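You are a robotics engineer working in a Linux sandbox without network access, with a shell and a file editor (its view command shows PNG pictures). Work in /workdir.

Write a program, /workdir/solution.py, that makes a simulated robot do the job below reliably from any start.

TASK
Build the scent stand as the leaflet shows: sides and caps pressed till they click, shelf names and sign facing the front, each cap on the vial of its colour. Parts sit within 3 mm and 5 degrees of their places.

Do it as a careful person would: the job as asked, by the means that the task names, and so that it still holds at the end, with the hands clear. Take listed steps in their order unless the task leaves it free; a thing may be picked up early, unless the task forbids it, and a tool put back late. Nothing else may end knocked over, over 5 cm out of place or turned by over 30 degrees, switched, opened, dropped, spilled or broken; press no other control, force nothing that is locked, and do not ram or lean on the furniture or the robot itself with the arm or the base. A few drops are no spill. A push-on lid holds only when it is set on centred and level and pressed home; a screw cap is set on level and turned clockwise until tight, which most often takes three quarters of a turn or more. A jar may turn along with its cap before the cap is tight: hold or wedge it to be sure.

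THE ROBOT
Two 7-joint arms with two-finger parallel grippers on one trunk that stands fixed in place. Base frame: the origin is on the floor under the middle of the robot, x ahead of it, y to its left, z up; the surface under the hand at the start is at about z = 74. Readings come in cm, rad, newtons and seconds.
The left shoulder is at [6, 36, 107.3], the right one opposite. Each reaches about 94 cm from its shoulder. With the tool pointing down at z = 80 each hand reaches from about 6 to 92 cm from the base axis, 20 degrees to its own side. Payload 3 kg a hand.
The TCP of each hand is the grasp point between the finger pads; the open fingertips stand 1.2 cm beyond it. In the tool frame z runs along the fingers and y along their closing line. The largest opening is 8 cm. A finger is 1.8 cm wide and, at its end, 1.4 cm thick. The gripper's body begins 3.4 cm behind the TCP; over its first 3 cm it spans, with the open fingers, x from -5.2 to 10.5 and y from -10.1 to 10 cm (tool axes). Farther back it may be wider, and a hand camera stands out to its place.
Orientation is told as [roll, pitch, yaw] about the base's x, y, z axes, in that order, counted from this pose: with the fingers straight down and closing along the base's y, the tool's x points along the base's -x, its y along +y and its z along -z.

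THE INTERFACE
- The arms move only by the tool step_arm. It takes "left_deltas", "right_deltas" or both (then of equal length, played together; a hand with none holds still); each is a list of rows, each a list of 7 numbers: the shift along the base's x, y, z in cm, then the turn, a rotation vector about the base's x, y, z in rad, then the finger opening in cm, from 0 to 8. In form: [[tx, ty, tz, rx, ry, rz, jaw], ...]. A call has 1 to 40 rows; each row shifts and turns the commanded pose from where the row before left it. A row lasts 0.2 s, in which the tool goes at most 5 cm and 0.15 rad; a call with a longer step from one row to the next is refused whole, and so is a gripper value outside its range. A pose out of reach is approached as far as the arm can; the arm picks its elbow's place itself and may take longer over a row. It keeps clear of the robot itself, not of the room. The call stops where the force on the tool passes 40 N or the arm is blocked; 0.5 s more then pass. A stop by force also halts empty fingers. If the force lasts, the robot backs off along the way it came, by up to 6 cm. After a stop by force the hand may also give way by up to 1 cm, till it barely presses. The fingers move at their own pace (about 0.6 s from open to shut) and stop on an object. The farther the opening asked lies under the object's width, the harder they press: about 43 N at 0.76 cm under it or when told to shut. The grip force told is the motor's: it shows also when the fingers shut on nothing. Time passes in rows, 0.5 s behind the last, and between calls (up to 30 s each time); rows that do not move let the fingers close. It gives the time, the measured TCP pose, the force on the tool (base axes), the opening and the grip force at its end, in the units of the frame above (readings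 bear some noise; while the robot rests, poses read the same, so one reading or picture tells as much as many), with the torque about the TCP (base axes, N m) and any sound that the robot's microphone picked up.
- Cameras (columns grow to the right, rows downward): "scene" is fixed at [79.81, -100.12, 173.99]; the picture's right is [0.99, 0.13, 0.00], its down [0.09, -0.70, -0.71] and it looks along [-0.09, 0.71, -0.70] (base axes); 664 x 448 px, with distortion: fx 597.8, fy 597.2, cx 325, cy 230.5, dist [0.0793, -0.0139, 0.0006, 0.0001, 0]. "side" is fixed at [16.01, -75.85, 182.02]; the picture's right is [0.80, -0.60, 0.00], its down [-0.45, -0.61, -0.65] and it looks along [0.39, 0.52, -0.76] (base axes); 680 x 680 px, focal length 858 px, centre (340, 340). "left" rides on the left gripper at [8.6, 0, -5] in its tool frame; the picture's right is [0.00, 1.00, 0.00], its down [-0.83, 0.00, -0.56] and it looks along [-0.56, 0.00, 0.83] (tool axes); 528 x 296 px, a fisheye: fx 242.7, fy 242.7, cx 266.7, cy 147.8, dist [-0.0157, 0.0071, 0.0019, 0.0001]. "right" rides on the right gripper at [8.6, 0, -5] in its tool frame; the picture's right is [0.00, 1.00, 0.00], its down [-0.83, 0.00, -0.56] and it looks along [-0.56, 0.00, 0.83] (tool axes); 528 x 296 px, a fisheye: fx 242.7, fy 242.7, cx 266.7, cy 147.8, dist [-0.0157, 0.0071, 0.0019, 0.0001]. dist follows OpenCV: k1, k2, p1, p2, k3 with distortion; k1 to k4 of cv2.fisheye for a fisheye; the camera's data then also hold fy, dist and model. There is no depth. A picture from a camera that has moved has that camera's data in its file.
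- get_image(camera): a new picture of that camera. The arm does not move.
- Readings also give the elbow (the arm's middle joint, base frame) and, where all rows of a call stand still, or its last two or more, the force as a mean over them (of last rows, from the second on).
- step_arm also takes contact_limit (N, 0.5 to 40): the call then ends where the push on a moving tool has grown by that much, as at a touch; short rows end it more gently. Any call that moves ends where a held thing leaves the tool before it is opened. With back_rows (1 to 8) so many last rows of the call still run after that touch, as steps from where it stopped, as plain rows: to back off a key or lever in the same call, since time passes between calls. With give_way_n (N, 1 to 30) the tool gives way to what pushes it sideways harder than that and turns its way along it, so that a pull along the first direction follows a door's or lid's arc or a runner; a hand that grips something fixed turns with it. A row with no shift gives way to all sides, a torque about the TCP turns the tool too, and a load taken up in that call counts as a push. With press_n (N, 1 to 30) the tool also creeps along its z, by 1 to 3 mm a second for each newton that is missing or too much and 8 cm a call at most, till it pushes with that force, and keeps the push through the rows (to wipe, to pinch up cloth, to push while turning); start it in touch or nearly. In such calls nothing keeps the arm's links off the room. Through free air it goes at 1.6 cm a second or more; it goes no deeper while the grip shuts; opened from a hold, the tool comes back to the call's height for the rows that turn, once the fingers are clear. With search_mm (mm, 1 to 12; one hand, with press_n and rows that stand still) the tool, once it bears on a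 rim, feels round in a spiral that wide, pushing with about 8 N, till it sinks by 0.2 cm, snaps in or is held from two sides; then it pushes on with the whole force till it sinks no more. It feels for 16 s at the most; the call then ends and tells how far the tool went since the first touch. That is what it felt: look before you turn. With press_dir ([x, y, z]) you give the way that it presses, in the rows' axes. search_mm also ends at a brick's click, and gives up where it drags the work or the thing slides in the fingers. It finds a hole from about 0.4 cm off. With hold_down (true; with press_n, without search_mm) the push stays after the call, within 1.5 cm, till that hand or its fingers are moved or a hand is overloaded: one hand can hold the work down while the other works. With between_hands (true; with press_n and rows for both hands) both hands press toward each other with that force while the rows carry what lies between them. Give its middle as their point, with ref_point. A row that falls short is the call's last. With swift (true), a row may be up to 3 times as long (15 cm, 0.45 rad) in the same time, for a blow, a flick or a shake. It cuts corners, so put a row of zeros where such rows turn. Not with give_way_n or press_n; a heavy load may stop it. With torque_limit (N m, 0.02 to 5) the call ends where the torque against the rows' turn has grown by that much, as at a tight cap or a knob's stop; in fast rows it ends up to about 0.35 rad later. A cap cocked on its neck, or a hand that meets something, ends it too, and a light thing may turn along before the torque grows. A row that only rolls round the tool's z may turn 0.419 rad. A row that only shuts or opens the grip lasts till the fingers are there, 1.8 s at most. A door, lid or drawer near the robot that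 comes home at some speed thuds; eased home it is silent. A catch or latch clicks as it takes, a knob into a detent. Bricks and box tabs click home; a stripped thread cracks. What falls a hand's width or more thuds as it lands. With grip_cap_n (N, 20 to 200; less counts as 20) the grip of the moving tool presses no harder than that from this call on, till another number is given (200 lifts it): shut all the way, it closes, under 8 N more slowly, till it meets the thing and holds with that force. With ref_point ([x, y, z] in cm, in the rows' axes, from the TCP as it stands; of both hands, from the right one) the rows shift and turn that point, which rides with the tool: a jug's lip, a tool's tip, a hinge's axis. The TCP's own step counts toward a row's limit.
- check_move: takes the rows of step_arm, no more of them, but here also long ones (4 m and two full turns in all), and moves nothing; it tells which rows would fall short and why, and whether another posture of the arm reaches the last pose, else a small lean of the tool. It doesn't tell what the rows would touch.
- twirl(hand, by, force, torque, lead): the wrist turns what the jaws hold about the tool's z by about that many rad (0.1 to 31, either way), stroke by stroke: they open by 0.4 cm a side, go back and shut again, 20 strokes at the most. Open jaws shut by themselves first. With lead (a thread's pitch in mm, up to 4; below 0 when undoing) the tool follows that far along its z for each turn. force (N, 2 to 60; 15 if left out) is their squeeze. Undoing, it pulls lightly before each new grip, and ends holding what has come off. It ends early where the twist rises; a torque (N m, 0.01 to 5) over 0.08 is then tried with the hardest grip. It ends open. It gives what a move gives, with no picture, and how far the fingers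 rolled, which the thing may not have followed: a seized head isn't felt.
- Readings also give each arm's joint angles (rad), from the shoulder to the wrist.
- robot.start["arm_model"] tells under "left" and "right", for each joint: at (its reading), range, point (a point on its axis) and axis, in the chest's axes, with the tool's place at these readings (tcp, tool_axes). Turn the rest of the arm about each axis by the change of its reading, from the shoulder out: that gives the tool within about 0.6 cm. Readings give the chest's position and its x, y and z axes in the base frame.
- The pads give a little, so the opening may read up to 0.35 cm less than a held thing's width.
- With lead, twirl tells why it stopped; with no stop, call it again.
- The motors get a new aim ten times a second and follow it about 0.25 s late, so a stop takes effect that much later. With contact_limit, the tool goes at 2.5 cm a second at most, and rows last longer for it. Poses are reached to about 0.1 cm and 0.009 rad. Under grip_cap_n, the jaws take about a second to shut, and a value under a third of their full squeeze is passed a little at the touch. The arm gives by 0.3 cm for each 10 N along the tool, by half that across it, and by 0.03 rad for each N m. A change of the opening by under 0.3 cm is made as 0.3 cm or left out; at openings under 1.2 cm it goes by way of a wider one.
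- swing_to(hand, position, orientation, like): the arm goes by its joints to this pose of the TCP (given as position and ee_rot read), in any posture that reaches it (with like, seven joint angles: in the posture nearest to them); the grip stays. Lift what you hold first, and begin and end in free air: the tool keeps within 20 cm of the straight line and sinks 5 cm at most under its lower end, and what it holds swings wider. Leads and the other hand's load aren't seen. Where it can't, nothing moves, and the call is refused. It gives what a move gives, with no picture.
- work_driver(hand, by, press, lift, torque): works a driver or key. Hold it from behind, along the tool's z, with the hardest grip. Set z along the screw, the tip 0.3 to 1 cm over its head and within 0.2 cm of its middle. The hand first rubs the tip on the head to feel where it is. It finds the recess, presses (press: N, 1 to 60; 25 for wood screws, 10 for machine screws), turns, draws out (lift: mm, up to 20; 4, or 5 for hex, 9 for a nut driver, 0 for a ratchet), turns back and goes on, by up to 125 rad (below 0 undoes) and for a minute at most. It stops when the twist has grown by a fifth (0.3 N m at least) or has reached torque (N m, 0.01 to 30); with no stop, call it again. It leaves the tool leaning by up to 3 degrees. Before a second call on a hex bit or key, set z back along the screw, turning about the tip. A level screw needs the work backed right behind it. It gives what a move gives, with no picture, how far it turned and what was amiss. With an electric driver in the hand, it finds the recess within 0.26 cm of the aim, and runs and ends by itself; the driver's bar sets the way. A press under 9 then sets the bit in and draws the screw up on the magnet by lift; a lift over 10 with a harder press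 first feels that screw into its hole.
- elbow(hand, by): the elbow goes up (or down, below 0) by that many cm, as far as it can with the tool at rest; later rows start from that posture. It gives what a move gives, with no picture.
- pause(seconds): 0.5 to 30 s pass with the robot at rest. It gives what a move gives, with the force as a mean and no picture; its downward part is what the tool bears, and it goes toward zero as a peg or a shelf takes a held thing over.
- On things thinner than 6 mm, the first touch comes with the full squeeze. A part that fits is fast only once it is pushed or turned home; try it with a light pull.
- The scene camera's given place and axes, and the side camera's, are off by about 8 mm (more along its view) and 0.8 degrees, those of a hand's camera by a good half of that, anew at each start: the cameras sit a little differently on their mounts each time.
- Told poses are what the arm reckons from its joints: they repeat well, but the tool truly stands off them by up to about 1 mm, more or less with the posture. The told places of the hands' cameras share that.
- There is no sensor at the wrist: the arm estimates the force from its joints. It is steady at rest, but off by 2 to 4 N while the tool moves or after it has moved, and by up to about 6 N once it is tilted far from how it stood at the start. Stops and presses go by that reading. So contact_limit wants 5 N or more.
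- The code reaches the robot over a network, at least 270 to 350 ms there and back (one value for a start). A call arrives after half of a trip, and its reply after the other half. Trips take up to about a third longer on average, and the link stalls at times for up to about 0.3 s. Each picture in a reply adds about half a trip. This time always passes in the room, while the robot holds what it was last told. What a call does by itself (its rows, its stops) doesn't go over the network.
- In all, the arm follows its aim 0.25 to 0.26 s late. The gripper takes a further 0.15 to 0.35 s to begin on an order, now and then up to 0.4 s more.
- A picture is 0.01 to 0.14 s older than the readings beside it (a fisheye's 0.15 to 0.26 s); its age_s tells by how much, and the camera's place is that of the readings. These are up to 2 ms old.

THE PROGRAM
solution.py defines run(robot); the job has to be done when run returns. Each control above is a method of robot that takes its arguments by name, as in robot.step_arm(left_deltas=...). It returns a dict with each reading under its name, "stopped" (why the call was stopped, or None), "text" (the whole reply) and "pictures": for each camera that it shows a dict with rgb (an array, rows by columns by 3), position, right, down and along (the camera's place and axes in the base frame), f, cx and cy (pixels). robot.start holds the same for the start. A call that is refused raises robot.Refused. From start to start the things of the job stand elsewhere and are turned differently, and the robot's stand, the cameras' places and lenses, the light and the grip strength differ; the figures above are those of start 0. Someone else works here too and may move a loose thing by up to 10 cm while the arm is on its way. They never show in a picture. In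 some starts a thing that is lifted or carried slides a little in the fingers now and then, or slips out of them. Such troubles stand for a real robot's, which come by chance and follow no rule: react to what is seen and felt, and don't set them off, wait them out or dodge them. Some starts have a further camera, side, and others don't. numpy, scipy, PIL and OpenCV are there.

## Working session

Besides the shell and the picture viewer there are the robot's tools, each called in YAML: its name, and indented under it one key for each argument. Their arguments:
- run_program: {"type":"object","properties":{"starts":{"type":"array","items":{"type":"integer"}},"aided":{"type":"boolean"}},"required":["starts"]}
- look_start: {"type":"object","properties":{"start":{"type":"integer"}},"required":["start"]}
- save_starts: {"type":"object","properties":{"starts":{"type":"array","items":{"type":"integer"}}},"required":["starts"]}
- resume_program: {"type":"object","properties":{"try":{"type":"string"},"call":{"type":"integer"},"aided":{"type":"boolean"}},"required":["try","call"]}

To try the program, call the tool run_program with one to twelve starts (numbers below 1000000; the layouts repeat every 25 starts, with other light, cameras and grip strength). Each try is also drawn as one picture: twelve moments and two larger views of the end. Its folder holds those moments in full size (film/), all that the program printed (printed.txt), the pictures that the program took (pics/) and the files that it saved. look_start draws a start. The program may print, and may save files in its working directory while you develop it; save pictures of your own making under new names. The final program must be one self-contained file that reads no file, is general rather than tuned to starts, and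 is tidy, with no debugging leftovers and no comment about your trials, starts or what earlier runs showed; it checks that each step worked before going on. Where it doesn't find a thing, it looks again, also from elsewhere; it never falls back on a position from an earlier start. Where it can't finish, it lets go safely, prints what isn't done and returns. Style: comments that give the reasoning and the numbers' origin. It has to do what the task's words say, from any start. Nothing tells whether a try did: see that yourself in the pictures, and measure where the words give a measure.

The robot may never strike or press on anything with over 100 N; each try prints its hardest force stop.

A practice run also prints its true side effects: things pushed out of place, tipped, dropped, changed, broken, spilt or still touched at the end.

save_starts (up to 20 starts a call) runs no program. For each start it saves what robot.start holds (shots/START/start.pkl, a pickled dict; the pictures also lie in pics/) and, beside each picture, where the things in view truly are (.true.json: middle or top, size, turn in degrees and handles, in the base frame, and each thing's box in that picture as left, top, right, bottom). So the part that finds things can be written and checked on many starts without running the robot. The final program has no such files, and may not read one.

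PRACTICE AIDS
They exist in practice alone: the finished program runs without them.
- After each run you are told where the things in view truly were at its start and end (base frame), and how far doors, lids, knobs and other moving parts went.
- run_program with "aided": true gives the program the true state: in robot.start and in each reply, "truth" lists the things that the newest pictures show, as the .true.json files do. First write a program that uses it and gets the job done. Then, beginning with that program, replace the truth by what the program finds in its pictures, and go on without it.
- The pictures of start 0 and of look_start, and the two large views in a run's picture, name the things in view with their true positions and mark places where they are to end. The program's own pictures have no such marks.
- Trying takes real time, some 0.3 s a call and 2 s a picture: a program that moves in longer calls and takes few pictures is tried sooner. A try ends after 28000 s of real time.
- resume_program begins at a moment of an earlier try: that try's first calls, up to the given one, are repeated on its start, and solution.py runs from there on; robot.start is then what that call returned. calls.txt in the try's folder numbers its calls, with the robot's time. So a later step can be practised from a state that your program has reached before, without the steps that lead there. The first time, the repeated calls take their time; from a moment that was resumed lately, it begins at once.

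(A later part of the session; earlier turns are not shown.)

```bash
cd /workdir && cat src/70_scene.py src/50_arm.py
```

```text
# ---------------------------------------------------------------------------
# Keeping track of the scene
# ---------------------------------------------------------------------------

def area_around(point, reach):
    return np.clip(point[:2] + [[-reach], [reach]], *AREA)


class Scene:
    """The things on the table, and the moves that the arms make to look at them."""

    # Camera place, heading and lean for the left hand; the right hand's are their mirror images.
    # Together they see all of AREA from above, and its middle from four sides.
    SURVEY = (((50, 22, 118), 0, -22), ((40, 2, 104), 10, 8), ((64, -6, 106), 75, -8),
              ((62, 42, 108), -70, -2), ((80, 12, 112), -165, -12))
    # Qualities of a pose: worth a nearer look; better than any wrong thing gets; as good as a plain view gives.
    LIKELY, FOUND, SURE = 0.15, 0.3, 0.55
    NEAR_SLACK = (0.4, 0.4, 0.08, 0.002, 0.002, 0.03)  # told tool heights are off by up to 0.1 cm
    NEAR_REACHES = (12, 7, 4, 3)

    def __init__(self, robot):
        self.link = Link(robot)
        self.arms = [Arm(self.link, side) for side in ('right', 'left')]
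        self.board, self.parts = make_kit()
        self.rack = Thing('rack', rack_shape())
        self.room = self.planner = None
        self.shunned = []  # tool poses at which, or on the way to which, something went wrong

    def things(self, *without):
        """All whose place is known, but for some."""
        kit = [self.board, self.rack] + self.parts
        return [thing for thing in kit if thing.pose is not None and thing not in without]

    def when_due(self, part):
        """The other things as they will stand when a part's turn comes."""
        earlier = self.parts[:self.parts.index(part)]
        return self.things(part, *earlier) + [thing.at(thing.home) for thing in earlier]

    @property
    def stand(self):
        return [thing for thing in self.things() if thing.mounted]

    @property
    def loads(self):
        return [arm.load for arm in self.arms]

    @property
    def slots(self):
        """The poses of a side in the rack."""
        return [] if self.rack.pose is None else [self.rack.pose @ pose((x, 0, RACK_HEIGHT)) for x in RACK_SLOTS]

    def other(self, arm):
        return self.arms[arm is self.arms[0]]

    def move(self, arm, *waypoints, **options):
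        """Move the tool and what it holds; any stop on the way is trouble."""
        stopped = arm.go(*waypoints, **options)
        arm.take_bearings()
        if arm.load:
            arm.load.pose = arm.aim @ arm.hold
            arm.check_load(stopped)
        if stopped:
            self.shunned.append(waypoints[-1])
            raise Trouble(f'the {arm.side} arm {stopped}')

    def fly(self, arm, goal):
        """Go over everything to `goal`, or to as near above it as is clear."""
        load = np.zeros((0, 3))
        if arm.load:  # it may slide down in the fingers unnoticed
            load = np.vstack([apply(shifted(arm.hold, sag * UP), arm.load.shape.skin) for sag in (0, 1.5)])
        if self.planner:
            waypoints = self.planner.route(arm, goal, self.things(*self.loads), load)
        else:  # nothing is known of the table yet: keep well above it
            waypoints = [shifted(arm.aim, max(0, 106 - arm.aim[2, 3]) * UP), goal]
        self.move(arm, *waypoints, pace=0.7 if arm.load else 1)

    def park(self, arm):
        if np.linalg.norm(arm.aim[:3, 3] - arm.parking[:3, 3]) > 1:
            self.fly(arm, arm.parking)

    def travel(self, arm, goal):
        """Fly, once the other arm has made way."""
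        self.park(self.other(arm))
        self.fly(arm, goal)

    def look(self, arm):
        picture = self.link.robot.get_image(camera=arm.side)['pictures'][arm.side]
        return View(arm, picture, arm.pose, arm.reading('opening'))

    def look_from(self, arm, tool):
        arm.jaw = 8.0
        self.travel(arm, tool)
        return self.look(arm)

    def look_at(self, points, distances, count, arms=None, normal=None, unlike=()):
        """Up to `count` views of some points, from different sides."""
        views, arms = [], [arm for arm in arms or self.arms if not arm.load]
        for _ in range(count):
            viewpoint = self.planner.viewpoint(points, self.things(), arms, distances, normal, [*unlike, *views])
            views += [self.look_from(*viewpoint)] if viewpoint else []
        return views

    def overview(self):
        """Views of the whole table."""
        return [self.look_from(arm, arm.looking(np.multiply(eye, (1, arm.sign, 1)), heading * arm.sign, lean))
                for arm in self.arms if not arm.load for eye, heading, lean in self.SURVEY]

    def find(self, thing, views, area=AREA):
        """Search the views for a thing that stands upright; give the quality.  One that is not found has no pose."""
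        found, where = best_of(search(thing, views, self.room, self.things(thing), area, pose(TABLE * UP)))
        thing.pose = where if found > self.FOUND else None
        return found * (found > self.FOUND)

    def find_rack(self, views, area=AREA):
        """While both sides stand in the rack, the three are found more surely together."""
        sides, loaded = self.parts[:2], Thing('rack', rack_shape(loaded=True))
        if all(side.pose is None for side in sides) and self.find(loaded, views, area):
            self.rack.pose = loaded.pose
            # The side next to the board is taken first, so that it is out of the way of the other.
            for side, place in zip(sides, sorted(self.slots, key=lambda place: place[1, 3])):
                side.pose = place
        else:
            self.find(self.rack, views, area)

    def survey(self):
        """Find the whole kit, and learn how the hand cameras sit on their mounts."""
        views = self.overview()
        self.room = Room(views)
        # The large flat parts come first: the cameras' first correction rests on them.  Those that are
        # not sure yet are searched for again with the corrected cameras.
        planks = [self.board] + [part for part in self.parts if part.kind == 'shelf']
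        unsure = [thing for thing in planks if self.find(thing, views) < self.SURE]
        self.calibrate(views)
        for thing in unsure:
            self.find(thing, views)
        self.find_rack(views)
        for part in self.parts:
            if part.pose is None:
                self.find(part, views)
        self.calibrate(views)
        self.room.carve(views, self.things())
        self.planner = Planner(self.arms, self.room, self.shunned)
        for thing in [self.board] + self.parts:
            if thing.pose is None:
                self.seek(thing, views)
        # Near views from all sides tell a camera's offset from that of the things it sees.
        near = [view for arm in self.arms for view in self.look_at(self.board.middle[None] + UP, (20, 24), 3, [arm])]
        self.calibrate(views + near)
        for thing in self.things():
            if not thing.round:
                self.tell_faces(thing, views + near, 'z')
        self.calibrate(views + near)
        self.room.carve(near, self.things())

    def calibrate(self, views):
        bodies = [Body([thing], ON_TABLE) for thing in self.things()]
        fit(views, bodies, self.things(), (8, 6, 4, 3, 2.5), calibrate=True)

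    def tell_faces(self, thing, views, axes, last=None):
        """Turned over about one of `axes`, most parts keep their outline: marks and pockets tell the true way."""
        if not thing.shape.mark:
            return
        ways, more = [thing.at(way) for way in flips(thing, axes)], []
        normal, ink, blank, _ = thing.shape.mark
        edges = [edge_evidence(way, views, self.things(thing)) if 'x' in axes else 0 for way in ways]
        # Deep shade can make a mark look blank.  In doubt a part is the right way up; and if it is still in its
        # `last` place, it takes two clear views to show that it is not turned as it was.
        odds = [0.5 * way.pose[2, 2] + 2 * (last is not None and way.gap_to(last) < 1) for way in ways]
        for attempt in range(5):
            evidence = np.add(edges, [mark_evidence(way, views + more, self.things()) for way in ways])
            order = np.argsort(-evidence - odds, kind='stable')
            if evidence[order[0]] - evidence[order[1]] > 1.5 or attempt == 4:
                break
            way = ways[order[attempt % 2]]
            more += self.look_at(apply(way.pose, np.vstack([ink, blank])[::5]), (20, 25, 31), 1,
                                 normal=way.pose[:3, :3] @ normal, unlike=more[:-1])
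        thing.pose = ways[order[0]].pose

    def seek(self, thing, views, last=None):
        """Find a thing, however it lies: in these views around its `last` pose, else in new ones of the whole table."""
        hints = [] if last is None else [last] + [thing.home] * bool(thing.bearers)
        if thing.kind == 'side':
            hints += [slot @ pose(axes=about('z', yaw)) for slot in self.slots for yaw in (0, 180)]
        others, reach = self.things(thing), thing.shape.radius
        for everywhere in (False, True):
            views = views + self.overview() if everywhere else views
            area = AREA if everywhere or last is None else area_around(apply(last, thing.shape.middle), 22)
            finds, tried = search_fallen(thing, views, self.room, others, area, hints), []
            for found, where in sorted(finds, key=lambda find: -find[0]):
                middle = thing.at(where).middle
                if found < self.LIKELY or len(tried) == 3:
                    break
                if any(np.linalg.norm(middle - other) < 2 + reach / 2 for other in tried):
                    continue
                tried.append(middle)
                thing.pose = where  # from afar, other things of its colour may look like it
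                near = self.look_at(apply(where, thing.shape.skin[::9]), (20 + reach, 26 + reach), 3)
                found, where = best_of(search_fallen(thing, (views + near)[-5:], self.room, others,
                                                     area_around(middle, reach + 4), [where]))
                thing.pose = where if found > self.FOUND else None
                if found > self.FOUND:
                    return self.tell_faces(thing, views + near, 'xyz', last)
        raise Trouble(f'the {thing.name} is not to be found')

    def refit(self, things, views):
        """Let the views correct where things that move as one stand; tell whether they are there at all."""
        body, before = Body(things, self.NEAR_SLACK), [thing.pose for thing in things]
        fit(views, [body], self.things(), self.NEAR_REACHES)
        # What is there meets two thirds of its edges or more, what is not meets a fifth by chance.
        there = body.support > 0.5 and body.weakest > 0.3
        for thing, old in zip(things, before):
            thing.pose = thing.pose if there else old
        return there

    def is_there(self, thing, views):
        """False if the views show a thing's place without it; an empty place has a quality of up to 0.2."""
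        return (shown_share(thing, views, self.things()) < 0.1
                or quality(thing.at(thing.pose), views, self.things(thing), np.repeat([0.1, 0.02], 3), (3, 2.5)) > 0.25)

    def follow_stand(self, views):
        """Correct where the stand is.  If it was moved, its uppermost plank shows where to; it does not turn round."""
        if self.refit(self.stand, views):
            return
        top = [thing for thing in self.stand if thing.kind in ('board', 'shelf')][-1]
        area = area_around(top.middle, 25)
        found, where = best_of(search(top, views, self.room, self.things(*self.stand), area, top.pose))
        if found > self.LIKELY:
            motions = [way @ inverse(top.pose) for way in flips(top.at(where), 'z')]
            motion = max(motions, key=np.trace)
            for thing in self.stand:
                thing.pose = motion @ thing.pose
        if not self.refit(self.stand, views):
            raise Trouble('the stand is not to be found')

    def review(self, centre, lost=()):
        """Look at a place from four sides, check all that should be there, and seek what is not, or is `lost`."""
        last = {thing: thing.pose for thing in lost}
        for thing in last:
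            thing.pose = None
        place = np.r_[centre[:2], TABLE + 3] + lattice((-8, -8, 0), (8, 8, 0), 4)
        views = self.look_at(place, (32, 38), 4) or self.overview()
        near = [thing for thing in self.things(*self.loads) if np.linalg.norm((thing.middle - centre)[:2]) < 22]
        if self.board in near:
            self.follow_stand(views)
        for thing in reversed(near):
            # Board and sides were checked as one.  A capped vial shows little of itself, but its cap shows well.
            vouched = [self.board] + [part.bearers[0] if part.round else part for part in self.stand if part.clicks]
            if thing not in vouched and not self.is_there(thing, views):
                last[thing], thing.pose, thing.mounted = thing.pose, None, False
        if self.rack in last:  # first, as sides may stand in it; it is only an obstacle, so not worth a longer search
            self.find_rack(views, area_around(last.pop(self.rack)[:3, 3], 22))
        for thing, old in last.items():
            if thing.pose is None:
                self.seek(thing, views, old)
        self.room.carve(views, self.things())


# ---------------------------------------------------------------------------
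# The arms
# ---------------------------------------------------------------------------

class Trouble(Exception):
    """A step did not work; the message says how."""


class Link:
    """The robot, with its latest readings."""

    def __init__(self, robot):
        self.robot = robot
        self.readings = robot.start
        self.clicks = 0  # how many replies have told of one

    def call(self, control, **arguments):
        try:
            self.readings = getattr(self.robot, control)(**arguments)
        except self.robot.Refused as refusal:
            raise Trouble(f'the robot refused a move ({refusal})')
        self.clicks += any(line.startswith('heard') and 'snap' in line for line in self.readings['text'].splitlines())
        return self.readings


# The distance from shoulder to wrist (cm); the tool's roll on the last joint (rad); how far the tool is bent
# under the forearm (0 to 1); and the forearm's frame: at the wrist, x along it, y along the wrist's hinge.
Posture = namedtuple('Posture', 'span roll crook forearm')


class Arm:
    """One arm: what it can reach, and straight moves of its tool."""

    ROW_SHIFT, ROW_TURN = 4.5, 0.14  # per row; the robot allows 5 cm and 0.15 rad
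    ROWS = 40                        # per call
    STRAY, SWAY = 1.1, 0.25          # rad; how far aside the elbow may get on a long way, and once it was lifted
    TOUCH = 7.0                      # N; the force estimate is off by up to 4 N while the arm moves

    def __init__(self, link, side):
        self.link, self.side = link, side
        self.sign = 1 if side == 'left' else -1
        # High above the table and beyond the other hand's reach.  Nearer the trunk the upper arm would lean
        # back, and coming forward from there the shoulder may wind up against its stop.
        self.parking = pose((58, 68 * self.sign, 112), tool_axes(0))
        self.aim, self.jaw = self.pose, 8.0  # as last commanded
        self.load = self.hold = self.grip = None  # what the hand holds, its pose in the tool frame, and the Grip
        self.strained = False                # whether a push has left the commanded pose off the tool's
        start = link.robot.start
        picture = start['pictures'][side]
        axes = Rotation.from_matrix(np.c_[picture['right'], picture['down'], picture['along']]).as_matrix()
        self.told_mount = inverse(self.pose) @ pose(picture['position'], axes)
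        self.sight = unit(self.told_mount[:3, 2] - 0.1 * self.told_mount[:3, 1])  # a little away from the fingers
        self.mount = np.eye(4)  # where the camera truly sits, seen from its told place
        model = start['arm_model'][side]
        points, axes = np.array(model['point']), np.array(model['axis'])
        self.usual_joints = model['at']
        self.shoulder = points[0] + start['chest position']
        self.upper = np.linalg.norm(points[3] - points[0])
        self.fore = np.linalg.norm(points[4] - points[3])
        # The forearm's roll axis passes the elbow at an angle.
        self.fore_skew = np.arccos(abs(unit(points[4] - points[3]) @ axes[4]))
        told = np.array(model['tool_axes'])
        hand = told @ (np.array(model['tcp']) - points[4])  # from the wrist to the TCP, in tool axes
        self.hand_length, self.hand_offset = hand[2], np.hypot(*hand[:2])
        # The roll is the angle, about the tool's z, from the wrist's offset to the tool's -x.
        roll = np.arctan2(hand[1], -hand[0])
        sense = np.sign(axes[6] @ told[2])
        self.roll_range = np.sort(roll + sense * (np.array(model['range'][6]) - model['at'][6]))

    def reading(self, name):
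        return self.link.readings[f'{self.side}_{name}']

    @property
    def pose(self):
        axes = Rotation.from_euler('xyz', self.reading('ee_rot')).as_matrix() @ FINGERS_DOWN
        return pose(self.reading('position'), axes)

    def miss(self):
        """The shift and the turn from the commanded pose to the tool's."""
        return self.pose[:3, 3] - self.aim[:3, 3], turn_between(self.aim, self.pose)

    def posture(self, poses, swivel=0.0):
        """The posture for each of an array of tool poses, with the elbow up, or swung aside by `swivel` (rad)."""
        x, y, z, tcp = (poses[..., :3, k] for k in range(4))
        along, crooks = unit(tcp - self.shoulder) - 0.3 * UP, []
        for _ in range(6):  # the wrist's place and the forearm's direction depend on each other
            offset = unit(along - z * (along * z).sum(axis=-1, keepdims=True))
            wrist = tcp - self.hand_length * z - self.hand_offset * offset
            span = np.linalg.norm(wrist - self.shoulder, axis=-1, keepdims=True)
            outward = (wrist - self.shoulder) / span
            upward = unit(UP - outward * outward[..., 2:])
            upward = upward * np.cos(swivel) + np.cross(upward, outward) * np.sin(swivel)
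            droop = np.arccos(np.clip((span ** 2 + self.fore ** 2 - self.upper ** 2) / (2 * span * self.fore), -1, 1))
            along = outward * np.cos(droop + self.fore_skew) - upward * np.sin(droop + self.fore_skew)
            beside = np.cross(upward, outward)
            crooks.append((z * np.cross(beside, along)).sum(axis=-1) + 0.4 * np.abs((z * beside).sum(axis=-1)))
        crook = np.minimum(*crooks[-2:])  # near a straight wrist the two never settle, but flip to and fro
        roll = np.arctan2((offset * y).sum(axis=-1), -(offset * x).sum(axis=-1))
        middle = self.roll_range.mean()
        roll = middle + (roll - middle + np.pi) % (2 * np.pi) - np.pi
        hinge, forearm = unit(np.cross(along, z)), poses.copy()
        forearm[..., :3, :] = np.stack([along, hinge, np.cross(along, hinge), wrist], axis=-1)
        return Posture(span[..., 0], roll, crook, forearm)

    def forearm_points(self, poses, swivel):
        """Points of the forearm for each of an array of tool poses, with the elbow up and to either side."""
        forearms = [self.posture(poses, aside).forearm for aside in (-swivel, 0, swivel)]
        return np.hstack([carried(forearm, FOREARM_POINTS) for forearm in forearms])

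    def ease(self, poses):
        """How well each tool pose is within the arm's range: below 0 it is not, from 1 on with ease."""
        posture = self.posture(poses)
        to_stop = np.minimum(posture.roll - self.roll_range[0], self.roll_range[1] - posture.roll)
        to_other = np.min([np.linalg.norm((own - other * np.array([1, -1, 1]))[..., :2], axis=-1)
                           for own in (poses[..., :3, 3], posture.forearm[..., :3, 3])
                           for other in (self.shoulder, self.parking[:3, 3])], axis=0)
        spare = self.upper + self.fore - posture.span
        return np.min([(spare - 0.6) / 3,                     # a stretched arm is neither accurate nor fast
                       (posture.span - 27) / 8,               # nor can it fold up further
                       (to_stop - 0.1) / 0.3,                 # the last joint keeps off its stops
                       (to_other - 27) / 3,                   # two half grippers, and the robot's own margin
                       (posture.crook - 0.2) / 0.2], axis=0)  # a wrist that gets straight flips over

    def way(self, start, end):
        """Poses along the straight way between two, as a function of the fraction gone, and the turn on it.

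        The tool rolls the way round that keeps the last joint off its stops.
        """
        swing = swing_between(start[:3, 2], end[:3, 2])
        rest = (turn(swing) @ start[:3, :3]).T @ end[:3, :3]
        spin = np.arctan2(rest[1, 0], rest[0, 0])

        def at(fraction):
            axes = turn(swing * fraction) @ start[:3, :3] @ turn(UP * spin * fraction)
            return pose(start[:3, 3] + fraction * (end[:3, 3] - start[:3, 3]), axes)

        rolls = self.posture(np.array([at(fraction) for fraction in np.linspace(0, 1, 9)])).roll
        spin += rolls[-1] - np.unwrap(rolls)[-1]
        return at, np.hypot(np.linalg.norm(swing), spin)

    def rows_to(self, waypoints, pace):
        """Rows that take the commanded pose through the waypoints, easing in and out."""
        legs, start = [], self.aim
        for end in waypoints:
            at, angle = self.way(start, end)
            length = np.linalg.norm(end[:3, 3] - start[:3, 3])
            if length > 0.02 or angle > 0.001:
                legs.append((at, max(length / (pace * self.ROW_SHIFT), angle / self.ROW_TURN)))
                start = end
        poses = [self.aim]
        for at, length in legs:
            count = int(np.ceil(length)) + (length > 2)
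            weights = np.ones(count)
            if length > 2:
                weights[[0, -1]] = 0.5
            poses += [at(fraction) for fraction in np.cumsum(weights) / weights.sum()]
        return [[*(end[:3, 3] - start[:3, 3]), *turn_between(start, end), self.jaw]
                for start, end in zip(poses, poses[1:])], poses[1:]

    def step(self, rows, **options):
        rows = [[float(value) for value in row] for row in rows]
        reply = self.link.call('step_arm', **{self.side + '_deltas': rows}, **options)
        if reply['stopped']:
            self.aim = self.pose
        return reply

    def go(self, *waypoints, pace=1.0, **options):
        """Move through the waypoints; return why the robot stopped short, or None."""
        rows, poses = self.rows_to(waypoints, pace)
        for first in range(0, len(rows), self.ROWS):
            stopped = self.step(rows[first:first + self.ROWS], **options)['stopped']
            if stopped:
                return stopped
            self.aim = poses[min(first + self.ROWS, len(rows)) - 1]
            # Out of reach is no stop to the robot.  A light touch bends the arm by less than this.
            shift, swing = self.miss()
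            if np.linalg.norm(shift) > 0.8 or np.linalg.norm(swing) > 0.07:
                self.aim, self.strained = self.pose, True
                return 'fell short'
        return None

    def feel(self, goal):
        """Move till the tool touches something.  At 1.3 cm/s the jolt of a hard touch stays well under 40 N."""
        self.go(goal, pace=0.06, contact_limit=self.TOUCH)

    def take_bearings(self):
        """In free air the tool is where it was told to be, so its reading corrects what the rows have summed up.

        A single reading is off by the 0.1 cm and 0.009 rad to which poses are reached: it counts by half.
        """
        shift, swing = self.miss()
        share = 0.5 if np.linalg.norm(shift) < 0.2 and np.linalg.norm(swing) < 0.015 else 1
        self.aim = pose(self.aim[:3, 3] + share * shift, turn(share * swing) @ self.aim[:3, :3])

    def check_load(self, stopped=False):
        """Fingers that shut further than the pads give have lost their load, or caught it where it is thinner."""
        if stopped:  # they may not have had the time yet
            self.set_jaw(0)
        if self.reading('opening') < self.grip.width - 0.8:
            thing, self.grip = self.load, self.grip._replace(width=self.set_jaw(0))
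            if self.grip.width > 0.4:
                raise Trouble(f'the {thing.name} has shifted in the fingers')
            self.load = None
            raise Trouble(f'the {thing.name} slipped out of the fingers')

    def set_jaw(self, *openings):
        """Bring the fingers to each opening in turn, and give the one that they come to."""
        self.jaw = openings[-1]
        self.step([[0] * 6 + [opening] for opening in openings])
        return self.reading('opening')

    def press(self, force, rows, shift=np.zeros(3), **options):
        """Push straight down with a force (N) for some rows, in which the tool may shift."""
        self.strained = True
        self.step([[*(shift / rows), 0, 0, 0, self.jaw]] * rows, press_n=force, press_dir=[0, 0, -1], **options)

    def swing(self, goal, like):
        """Go by the joints, in the posture nearest to the joint angles `like`."""
        angles = Rotation.from_matrix(goal[:3, :3] @ FINGERS_DOWN).as_euler('xyz')
        stopped = self.link.call('swing_to', hand=self.side, position=goal[:3, 3].tolist(),
                                 orientation=angles.tolist(), like=list(like))['stopped']
        self.aim, self.strained = self.pose if stopped else goal, False

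    def relax(self):
        """A push leaves the commanded pose up to 2 cm beyond the tool's: command the pose that it has."""
        if self.strained:
            self.swing(shifted(self.pose, 0.1 * UP), self.reading('joint angles'))

    def lift_elbow(self):
        """Rows leave the elbow wherever the joints have least to do, but the plans count on it being up."""
        beside = unit(np.cross(UP, self.posture(self.aim).forearm[:3, 3] - self.shoulder))
        if abs((self.reading('elbow') - self.shoulder) @ beside) > 5:  # cm; at a usual span, this is the SWAY
            with suppress(Trouble):
                self.link.call('elbow', hand=self.side, by=self.upper)

    def way_out(self, tool):
        """Poses that draw the tool away from the other hand: back, and then off to its own side."""
        return np.array([shifted(backed(tool, 10), (0, self.sign * aside, 0)) for aside in (0, 5, 10, 15, 20)])

    def looking(self, eye, heading, lean):
        """The tool pose that puts the hand camera at `eye`."""
        axes = tool_axes(heading, lean)
        return pose(eye - axes @ self.told_mount[:3, 3], axes)
```

```bash
cd /workdir && cat src/20_parts.py; cat exp/ck.py exp/t_moved.py; cat v/mv0.txt v/mv1.txt | head -90
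```

```text
# ---------------------------------------------------------------------------
# The kit: shapes of its parts and what the leaflet asks for
# ---------------------------------------------------------------------------

# What tells a part's front from its back: on the face with this normal, the points `ink` differ from
# the points `blank`, in the direction `colour` of (log red/green, log blue/green, log brightness).
Mark = namedtuple('Mark', 'normal ink blank colour')
BRIGHTER = np.array([0.0, 0.0, 1.0])


class Shape:
    """A part in its own frame: solids (to hide and to hit things), visible edges and coloured skin."""

    EDGE_STEP = 0.4  # spacing of edge samples: about 3 px from the usual viewing distance
    SKIN_STEP = 0.6  # spacing of skin samples: finer than the thinnest piece of the gripper

    def __init__(self, kind, tone):
        self.kind, self.tone = kind, tone
        self.mark = None  # only where the outline does not show the front
        self.boxes, self.rods, self.hulls, self.edges, self.faces = [], [], [], [], []

    def line(self, start, end):
        start, end = np.array(start, float), np.array(end, float)
        length = np.linalg.norm(end - start)
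        inset = min(0.3, 0.3 * length)  # corners are rounded and blurred
        along = spaced(inset, length - inset, self.EDGE_STEP)[:, None]
        self.edges.append((start + along * unit(end - start), unit(end - start) + 0 * along))

    def loop(self, corners):
        for start, end in zip(corners, corners[1:] + corners[:1]):
            self.line(start, end)

    def rectangle(self, x, half_x, half_y, z):
        self.loop([(x + i * half_x, j * half_y, z) for i, j in ((-1, -1), (1, -1), (1, 1), (-1, 1))])

    def ring(self, x, y, radius, z):
        angle = np.linspace(0, 2 * np.pi, max(12, int(20 * radius)), endpoint=False)
        cos, sin = np.cos(angle), np.sin(angle)
        self.edges.append((np.c_[x + radius * cos, y + radius * sin, z + 0 * cos], np.c_[-sin, cos, 0 * cos]))

    def block(self, half_x, half_y, height):
        """A box that stands on z = 0, with all its edges."""
        self.box((-half_x, -half_y, 0), (half_x, half_y, height))
        self.rectangle(0, half_x, half_y, 0)
        self.rectangle(0, half_x, half_y, height)
        for x, y in itertools.product((-half_x, half_x), (-half_y, half_y)):
            self.line((x, y, 0), (x, y, height))

    def box(self, low, high):
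        self.boxes.append((np.array(low, float), np.array(high, float)))
        self.hulls.append(np.array(list(itertools.product(*np.linspace(low, high, 3).T))))
        for axis, (sign, level) in itertools.product(range(3), ((-1, low), (1, high))):
            points = lattice(*(np.where(np.arange(3) == axis, level, end) for end in (low, high)), self.SKIN_STEP)
            self.faces.append((points, sign * np.eye(3)[axis] + 0 * points, None))

    def rod(self, x, y, radius, bottom, top, tone=None, top_tone=None):
        """A cylinder along z; its outline depends on the view, so it has no fixed edges."""
        self.rods.append((x, y, radius, bottom, top))
        angle = np.linspace(0, 2 * np.pi, max(6, int(12 * radius)), endpoint=False)
        outward = np.c_[np.cos(angle), np.sin(angle), 0 * angle]
        self.hulls.append(np.vstack([(x, y, z) + radius * outward for z in (bottom, top)]))
        for z in spaced(bottom, top, self.SKIN_STEP):
            self.faces.append(((x, y, z) + radius * outward, outward, tone))
        disc = np.vstack([np.zeros((1, 3))] + [r * outward for r in spaced(0, radius, self.SKIN_STEP)[1:-1]])
        self.faces.append(((x, y, top) + disc, UP + 0 * disc, top_tone))
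        self.faces.append(((x, y, bottom) + disc, 0 * disc - UP, top_tone))

    def finish(self):
        self.edge_points = np.vstack([points for points, _ in self.edges])
        self.edge_tangents = np.vstack([tangents for _, tangents in self.edges])
        self.edge_numbers = np.concatenate([[k] * len(points) for k, (points, _) in enumerate(self.edges)])
        skin = np.vstack([points for points, _, _ in self.faces])
        normals = np.vstack([normals for _, normals, _ in self.faces])
        tones = np.concatenate([[tone or self.tone] * len(points) for points, _, tone in self.faces])
        outside = self.distance(skin + 0.05 * normals) > 0
        self.skin, self.normals, self.tones = skin[outside], normals[outside], tones[outside]
        self.low, self.high = self.skin.min(axis=0), self.skin.max(axis=0)
        self.middle = (self.low + self.high) / 2
        self.radius = np.linalg.norm(self.high - self.middle)
        return self

    def distance(self, points):
        """Signed distance of points from the solid."""
        distances = [box_distance(points, low, high) for low, high in self.boxes]
        for x, y, radius, bottom, top in self.rods:
            radial = np.stack([np.hypot(points[..., 0] - x, points[..., 1] - y), points[..., 2]], axis=-1)
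            distances.append(box_distance(radial, (-radius, bottom), (radius, top)))
        return np.min(distances, axis=0)

    def outline(self, eye):
        """Edge samples seen from `eye` (in this frame): points, tangents and the number of each edge."""
        points, tangents, numbers = [self.edge_points], [self.edge_tangents], [self.edge_numbers]
        for k, (x, y, radius, bottom, top) in enumerate(self.rods):
            toward = np.arctan2(eye[1] - y, eye[0] - x)
            spread = np.arccos(min(1.0, radius / (np.hypot(eye[0] - x, eye[1] - y) + 1e-9)))
            heights = spaced(bottom + 0.25, top - 0.25, self.EDGE_STEP)[:, None]
            for j, angle in enumerate((toward - spread, toward + spread)):
                points.append((x + radius * np.cos(angle), y + radius * np.sin(angle), 0) + heights * UP)
                tangents.append(UP + 0 * heights)
                numbers.append(np.full(len(heights), len(self.edges) + 2 * k + j))
        return np.vstack(points), np.vstack(tangents), np.concatenate(numbers)

    def hides(self, eye, points, shrink=0.03):
        """Which of the sight lines from `eye` to the points pass through the solid."""
        rays = points - eye + 1e-9
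        hidden = np.zeros(len(points), bool)
        for low, high in self.boxes:
            first, second = (low + shrink - eye) / rays, (high - shrink - eye) / rays
            enter, leave = np.minimum(first, second).max(axis=1), np.maximum(first, second).min(axis=1)
            hidden |= np.maximum(enter, 0) < np.minimum(leave, 1)
        for x, y, radius, bottom, top in self.rods:
            offset = eye[:2] - (x, y)
            square = (rays[:, :2] ** 2).sum(axis=1)
            nearest = -(rays[:, :2] @ offset) / square
            half = np.sqrt(np.maximum(nearest ** 2 - (offset @ offset - (radius - shrink) ** 2) / square, 0))
            first, second = (bottom + shrink - eye[2]) / rays[:, 2], (top - shrink - eye[2]) / rays[:, 2]
            enter = np.maximum(nearest - half, np.minimum(first, second))
            leave = np.minimum(nearest + half, np.maximum(first, second))
            hidden |= np.maximum(enter, 0) < np.minimum(leave, 1)
        return hidden


# Sizes of the kit in cm, measured on its parts.  Every part's frame has x to the right and y to the
# back, as seen from the stand's front, and its origin in the middle of the face that it stands on.
FRONT = np.array([0.0, -1.0, 0.0])
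PLANK = 1.8            # thickness of the board and the shelves
SIDE_X = 8.5           # the slots, and so the sides and all pegs, stand this far from the middle
TENON = 1.0            # a side's tenon reaches this far into its slot
STEP_FRONTS = (-8.7, -3.5, 1.7, 6.9)  # three steps and the post
STEP_TOPS = (1.85, 4.85, 7.85, 13.6)
PEG_YS = (-6.1, -0.9, 4.3, 7.8)
PEG = 1.2              # height of a peg
POCKET_X, POCKET_RADIUS, POCKET_DEPTH = 4.0, 1.6, 1.0
VIAL_HEIGHT = 5.9
CAP_HEIGHT = 1.8
CAP_OVERLAP = 1.35     # a cap that is home reaches this far down the neck
RACK_HEIGHT, RACK_SLOTS = 1.6, (-3.0, 3.0)

# The leaflet, from the lowest shelf in front to the highest: the shelf, its left vial, its right vial.
LEAFLET = (('brown', 'orange', 'blue'), ('pink', 'red', 'purple'), ('cream', 'yellow', 'green'))


def board_shape():
    shape = Shape('board', 'brown')
    shape.block(10.95, 9.45, PLANK)  # 22 x 19 less the bevel
    for x in (-SIDE_X, SIDE_X):
        shape.rectangle(x, 0.7, 4.12, PLANK)
    shape.loop([(-2.15, -5.95, PLANK), (2.15, -5.95, PLANK), (0, -8.4, PLANK)])  # the arrow at the front
    arrow = lattice((-0.7, -7.2, PLANK), (0.7, -6.4, PLANK), 0.2)
    shape.mark = Mark(UP, arrow, np.vstack([arrow + (x, 0, 0) for x in (-4, 4)]), BRIGHTER)
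    return shape.finish()


def add_side(shape, x=0.0, z=0.0):
    """A stepped side with its shoulder at height z."""
    profile = [(STEP_FRONTS[0], z)]
    for front, back, height, peg_y in zip(STEP_FRONTS, STEP_FRONTS[1:] + (8.7,), STEP_TOPS, PEG_YS):
        top = z + height
        shape.box((x - 0.6, front, z), (x + 0.6, back, top))
        shape.rod(x, peg_y, 0.37, top, top + PEG)
        shape.ring(x, peg_y, 0.37, top + PEG)
        profile += [(front, top), (back, top)]
    profile.append((8.7, z))
    shape.box((x - 0.6, -4, z - TENON), (x + 0.6, 4, z))
    for face in (x - 0.6, x + 0.6):
        shape.loop([(face, *corner) for corner in profile + [(4, z), (4, z - TENON), (-4, z - TENON), (-4, z)]])
    for corner in profile:
        shape.line((x - 0.6, *corner), (x + 0.6, *corner))


def side_shape():
    shape = Shape('side', 'beech')
    add_side(shape)
    return shape.finish()


def rack_shape(loaded=False):
    shape = Shape('rack', 'beech')
    shape.block(5.45, 6.0, RACK_HEIGHT)
    for x in RACK_SLOTS if loaded else ():
        add_side(shape, x, RACK_HEIGHT)
    return shape.finish()


def shelf_shape(colour, left_scent, right_scent):
    shape = Shape('shelf', colour)
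    shape.block(10.97, 2.39, PLANK)
    swatch = lattice((-8.8, -2.4, 0.7), (-7.6, -2.4, 1.1), 0.2)  # each name has its vial's colour beside it
    shape.mark = Mark(FRONT, swatch, swatch * (-1, 1, 1), unit(hue_of(left_scent) - hue_of(right_scent)))
    for sign in (-1, 1):
        shape.ring(sign * SIDE_X, 0, 0.43, PLANK)
        shape.ring(sign * SIDE_X, 0, 0.43, 0)
        shape.ring(sign * POCKET_X, 0, POCKET_RADIUS, PLANK)
    return shape.finish()


def sign_shape():
    shape = Shape('sign', 'black')
    shape.block(10.96, 0.89, 4.2)
    # The title is shorter than the line under it, so these patches also tell if the sign is upside down.
    title, beside = (lattice((start, -0.9, 2.75), (end, -0.9, 3.35), 0.2) for start, end in ((-3.6, 3.6), (4.6, 7.4)))
    shape.mark = Mark(FRONT, title, np.vstack([beside, beside * (-1, 1, 1)]), BRIGHTER)
    return shape.finish()


def vial_shape(colour):
    shape = Shape('vial', colour)
    shape.rod(0, 0, 1.5, 0, 4.5, colour, 'glass')
    shape.rod(0, 0, 0.9, 4.5, VIAL_HEIGHT - 0.03, 'glass', 'cream')
    for z in (0.08, 0.48, 4.36):  # the bevelled foot, and the label's edges
        shape.ring(0, 0, 1.5, z)
    shape.ring(0, 0, 0.73, VIAL_HEIGHT)  # the white stopper
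    return shape.finish()


def cap_shape(colour):
    shape = Shape('cap', colour)
    shape.rod(0, 0, 1.33, 0, CAP_HEIGHT - 0.08)  # the top's rim is bevelled
    shape.ring(0, 0, 1.3, CAP_HEIGHT - 0.06)
    shape.ring(0, 0, 1.33, 0.05)
    shape.ring(0, 0, 1.0, 0)
    circle = np.array([about('z', angle)[0] for angle in range(0, 360, 15)])
    shape.mark = Mark(-UP, 0.7 * circle, 1.14 * circle, -BRIGHTER)  # the hollow is darker than its rim
    return shape.finish()


# The turns that bring each face of a box down.
FACES = np.array([about('x', angle) for angle in (0, 90, 180, 270)] + [about('y', 90), about('y', 270)])


def resting(shape, axes):
    """The pose in which a shape, turned as by `axes`, settles on the table, with its middle over the origin."""
    down = -axes[2]
    face = np.sign(down) * (np.abs(down) == np.abs(down).max())
    if not shape.boxes and abs(down[2]) < 0.7:
        face = unit(down * (1, 1, 0))
    axes = turn(swing_between(axes @ face, -UP)) @ axes
    return pose(np.r_[-axes[:2] @ shape.middle, TABLE - (shape.skin @ axes[2]).min()], axes)


class Thing:
    """A part of the kit, with all that is known about where it is and where it belongs.

    It belongs at `seat`, in the frame of the first of its `bearers`, and slides into that by `depth`.
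    """

    def __init__(self, name, shape, bearers=(), seat=(0, 0, 0), depth=0.0):
        self.name, self.shape, self.kind = name, shape, shape.kind
        self.bearers, self.seat, self.depth = list(bearers), pose(seat), depth
        self.round = not shape.boxes
        self.clicks = self.kind in ('side', 'cap')
        self.pose = None
        self.mounted = False
        self.pushes = 0      # how often it was pushed with the fingertips since it was put in
        self.jammed = False  # whether such a push has left it standing proud

    @property
    def middle(self):
        return apply(self.pose, self.shape.middle)

    @property
    def upright(self):
        return tilt_of(self.pose[:3, 2]) < 8  # more than a fit is off by

    @property
    def home(self):
        bearer = self.bearers[0]
        return (bearer.pose if bearer.mounted else bearer.home) @ self.seat

    def gap_to(self, other_pose):
        """How far any point of it is from where another pose has it; a round thing may be spun."""
        points = self.shape.skin * ((0, 0, 1) if self.round else 1)
        return np.linalg.norm(apply(self.pose, points) - apply(other_pose, points), axis=1).max()

    def at(self, other_pose):
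        """A stand-in for this thing at another pose, to plan with."""
        twin = copy.copy(self)
        twin.pose = other_pose
        return twin


def make_kit():
    """The board, and the other parts in the order of the leaflet's steps."""
    board = Thing('board', board_shape())
    board.mounted = True
    sides = [Thing(f'{hand} side', side_shape(), [board], (x, 0, PLANK), TENON)
             for hand, x in (('left', -SIDE_X), ('right', SIDE_X))]
    shelves, vials, caps = [], [], []
    for (colour, *scents), y, z in zip(LEAFLET, PEG_YS, STEP_TOPS):
        shelves.append(Thing(f'{colour} shelf', shelf_shape(colour, *scents), [board] + sides, (0, y, PLANK + z), PEG))
        for scent, x in zip(scents, (-POCKET_X, POCKET_X)):
            pocket, neck = (x, 0, PLANK - POCKET_DEPTH), (0, 0, VIAL_HEIGHT - CAP_OVERLAP)
            vials.append(Thing(f'{scent} vial', vial_shape(scent), shelves[-1:], pocket, POCKET_DEPTH))
            caps.append(Thing(f'{scent} cap', cap_shape(scent), vials[-1:], neck, CAP_OVERLAP))
    sign = Thing('sign', sign_shape(), [board] + sides, (0, PEG_YS[-1], PLANK + STEP_TOPS[-1]), PEG)
    return board, sides + shelves + [sign] + vials + caps


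from exp.lib import *
import os
def job_from(path):
    """a Job in the state of a checkpoint"""
    ck=pickle.load(open(path,'rb'))
    class R: Refused=Exception; start=ck['start']
    j=Job(R); j.room=Room.__new__(Room); vars(j.room).update(ck['room']); j.planner=Planner(j.arms,j.room,j.shunned)
    for t,st in zip([j.board,j.rack]+j.parts,ck['things']): t.pose,t.mounted,t.pushes=st
    for a,st in zip(j.arms,ck['arms']): a.mount,a.aim,a.jaw,a.strained=st
    return j
def hl(T): return 'h%.0f l%.0f'%(heading_of(np.cross(T[:3,1],UP)),np.degrees(np.arcsin(np.clip(-T[2,0],-1,1))))
def show(p): return p and '%s %.2f %s > %s grip%s goal%s'%(p.arm.side,p.score,hl(p.pick),hl(p.place),p.grip.tool[:3,3].round(1),p.goal[:3,3].round())
def one_per_layout():
    runs={}
    for r in sorted(glob.glob('/workdir/runs/034_*')+glob.glob('/workdir/runs/03[78]_*')):
        if 'mounted 18' in open(r+'/log.txt').read() or int(r.split('start')[1])%25 not in runs: runs[int(r.split('start')[1])%25]=r
    return [runs[k] for k in sorted(runs)]
from exp.ck import *
# how often a moved part has no grip at its turn
rng=np.random.default_rng(int(sys.argv[1])); out=[]; total=Counter()
for run in one_per_layout()[int(sys.argv[1])::2]:
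    seen=set()
    for path in sorted(glob.glob(run+'/ck*.pkl')):
        j=job_from(path); part=j.undone[0]
        if part.name in seen or part.kind=='side' or part.pose is None: continue
        seen.add(part.name); others=j.things(part); relief=Relief(j.room,others); p0=part.pose; n=0
        for _ in range(60):
            a,d=rng.uniform(0,2*np.pi),rng.uniform(5,10); part.pose=shifted(p0,(d*np.cos(a),d*np.sin(a),0)); skin=apply(part.pose,part.shape.skin)
            if relief.shortfall(skin*(1,1,0)+(0,0,TABLE+1),0.8)>0 or j.room.from_edge(skin).min()<2: continue
            n+=1; total[part.kind]+=1
            if not j.planner.picks(part,others)[0]: out.append((path,part.name,part.pose)); print(path[14:],part.name,part.middle[:2].round(1),flush=True)
            if n==(8 if part.kind!='cap' else 4): break
pickle.dump(out,open(f'/workdir/v/moved{sys.argv[1]}.pkl','wb')); print(total)
038_start225/ck205.pkl sign [ 67.9 -22.5]
038_start225/ck205.pkl sign [ 72.3 -24. ]
038_start225/ck205.pkl sign [ 69.  -23.2]
038_start225/ck205.pkl sign [ 71.9 -23.1]
038_start225/ck205.pkl sign [ 68.8 -23.6]
038_start225/ck205.pkl sign [ 67.8 -22.5]
038_start225/ck205.pkl sign [ 70.6 -22.6]
038_start225/ck205.pkl sign [ 72.3 -24.7]
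038_start225/ck223.pkl orange vial [ 89.6 -28.5]
034_start202/ck259.pkl red vial [ 90.3 -30.4]
034_start202/ck275.pkl purple vial [ 96.2 -30.6]
034_start202/ck275.pkl purple vial [ 97.3 -37. ]
034_start202/ck275.pkl purple vial [ 98.  -36.9]
034_start210/ck146.pkl sign [ 70.1 -22.5]
034_start210/ck146.pkl sign [ 69.9 -23.7]
034_start210/ck146.pkl sign [ 70.9 -22. ]
034_start210/ck146.pkl sign [ 71.2 -24.9]
034_start210/ck146.pkl sign [ 70.6 -25.1]
034_start210/ck163.pkl orange vial [ 83.8 -27.3]
034_start210/ck245.pkl green vial [ 89.5 -26.8]
037_start212/ck211.pkl red vial [ 67.7 -50.7]
037_start214/ck179.pkl sign [ 64.8 -17. ]
037_start214/ck179.pkl sign [ 65.7 -17.9]
037_start214/ck179.pkl sign [ 63.2 -17.5]
037_start214/ck179.pkl sign [ 65.4 -19.7]
037_start214/ck179.pkl sign [ 61.7 -16.3]
037_start216/ck190.pkl orange vial [ 72.5 -13.7]
037_start218/ck275.pkl green vial [ 77.8 -25.4]
037_start218/ck275.pkl green vial [ 75.6 -20.8]
037_start220/ck232.pkl purple vial [ 94.3 -23.2]
037_start220/ck249.pkl yellow vial [ 94.1 -21.9]
038_start222/ck189.pkl orange vial [ 80.2 -26.5]
038_start222/ck205.pkl blue vial [ 73. -23.]
038_start222/ck205.pkl blue vial [ 75.  -23.2]
038_start222/ck221.pkl red vial [ 59.3 -52.2]
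038_start222/ck269.pkl green vial [ 72.6 -20.7]
038_start222/ck269.pkl green vial [ 74.7 -23. ]
Counter({'vial': 576, 'shelf': 267, 'cap': 264, 'sign': 81})
038_start226/ck219.pkl orange vial [ 89.9 -26.8]
038_start226/ck268.pkl purple vial [ 84.2 -53.2]
038_start228/ck205.pkl sign [59.5 -0.6]
038_start228/ck224.pkl orange vial [ 85.6 -18.6]
038_start230/ck276.pkl red vial [ 68.8 -53.2]
038_start230/ck409.pkl yellow cap [ 66.8 -51.8]
034_start207/ck180.pkl orange vial [ 75.7 -27.6]
034_start207/ck180.pkl orange vial [ 77.5 -24.5]
034_start207/ck229.pkl purple vial [ 77.  -27.8]
034_start211/ck188.pkl orange vial [ 76.7 -11.2]
034_start211/ck188.pkl orange vial [ 72.9 -11.6]
034_start211/ck188.pkl orange vial [75.6 -8.5]
037_start215/ck285.pkl green vial [ 81.3 -16.1]
037_start215/ck285.pkl green vial [ 82.8 -14.1]
037_start215/ck285.pkl green vial [ 84.1 -16.7]
037_start215/ck338.pkl red cap [ 81.1 -18.2]
038_start223/ck405.pkl green vial [ 80.4 -15.8]
038_start223/ck405.pkl green vial [ 81.7 -15. ]
038_start223/ck405.pkl green vial [ 77.4 -13.9]
Counter({'vial': 576, 'cap': 288, 'shelf': 274, 'sign': 92})
```

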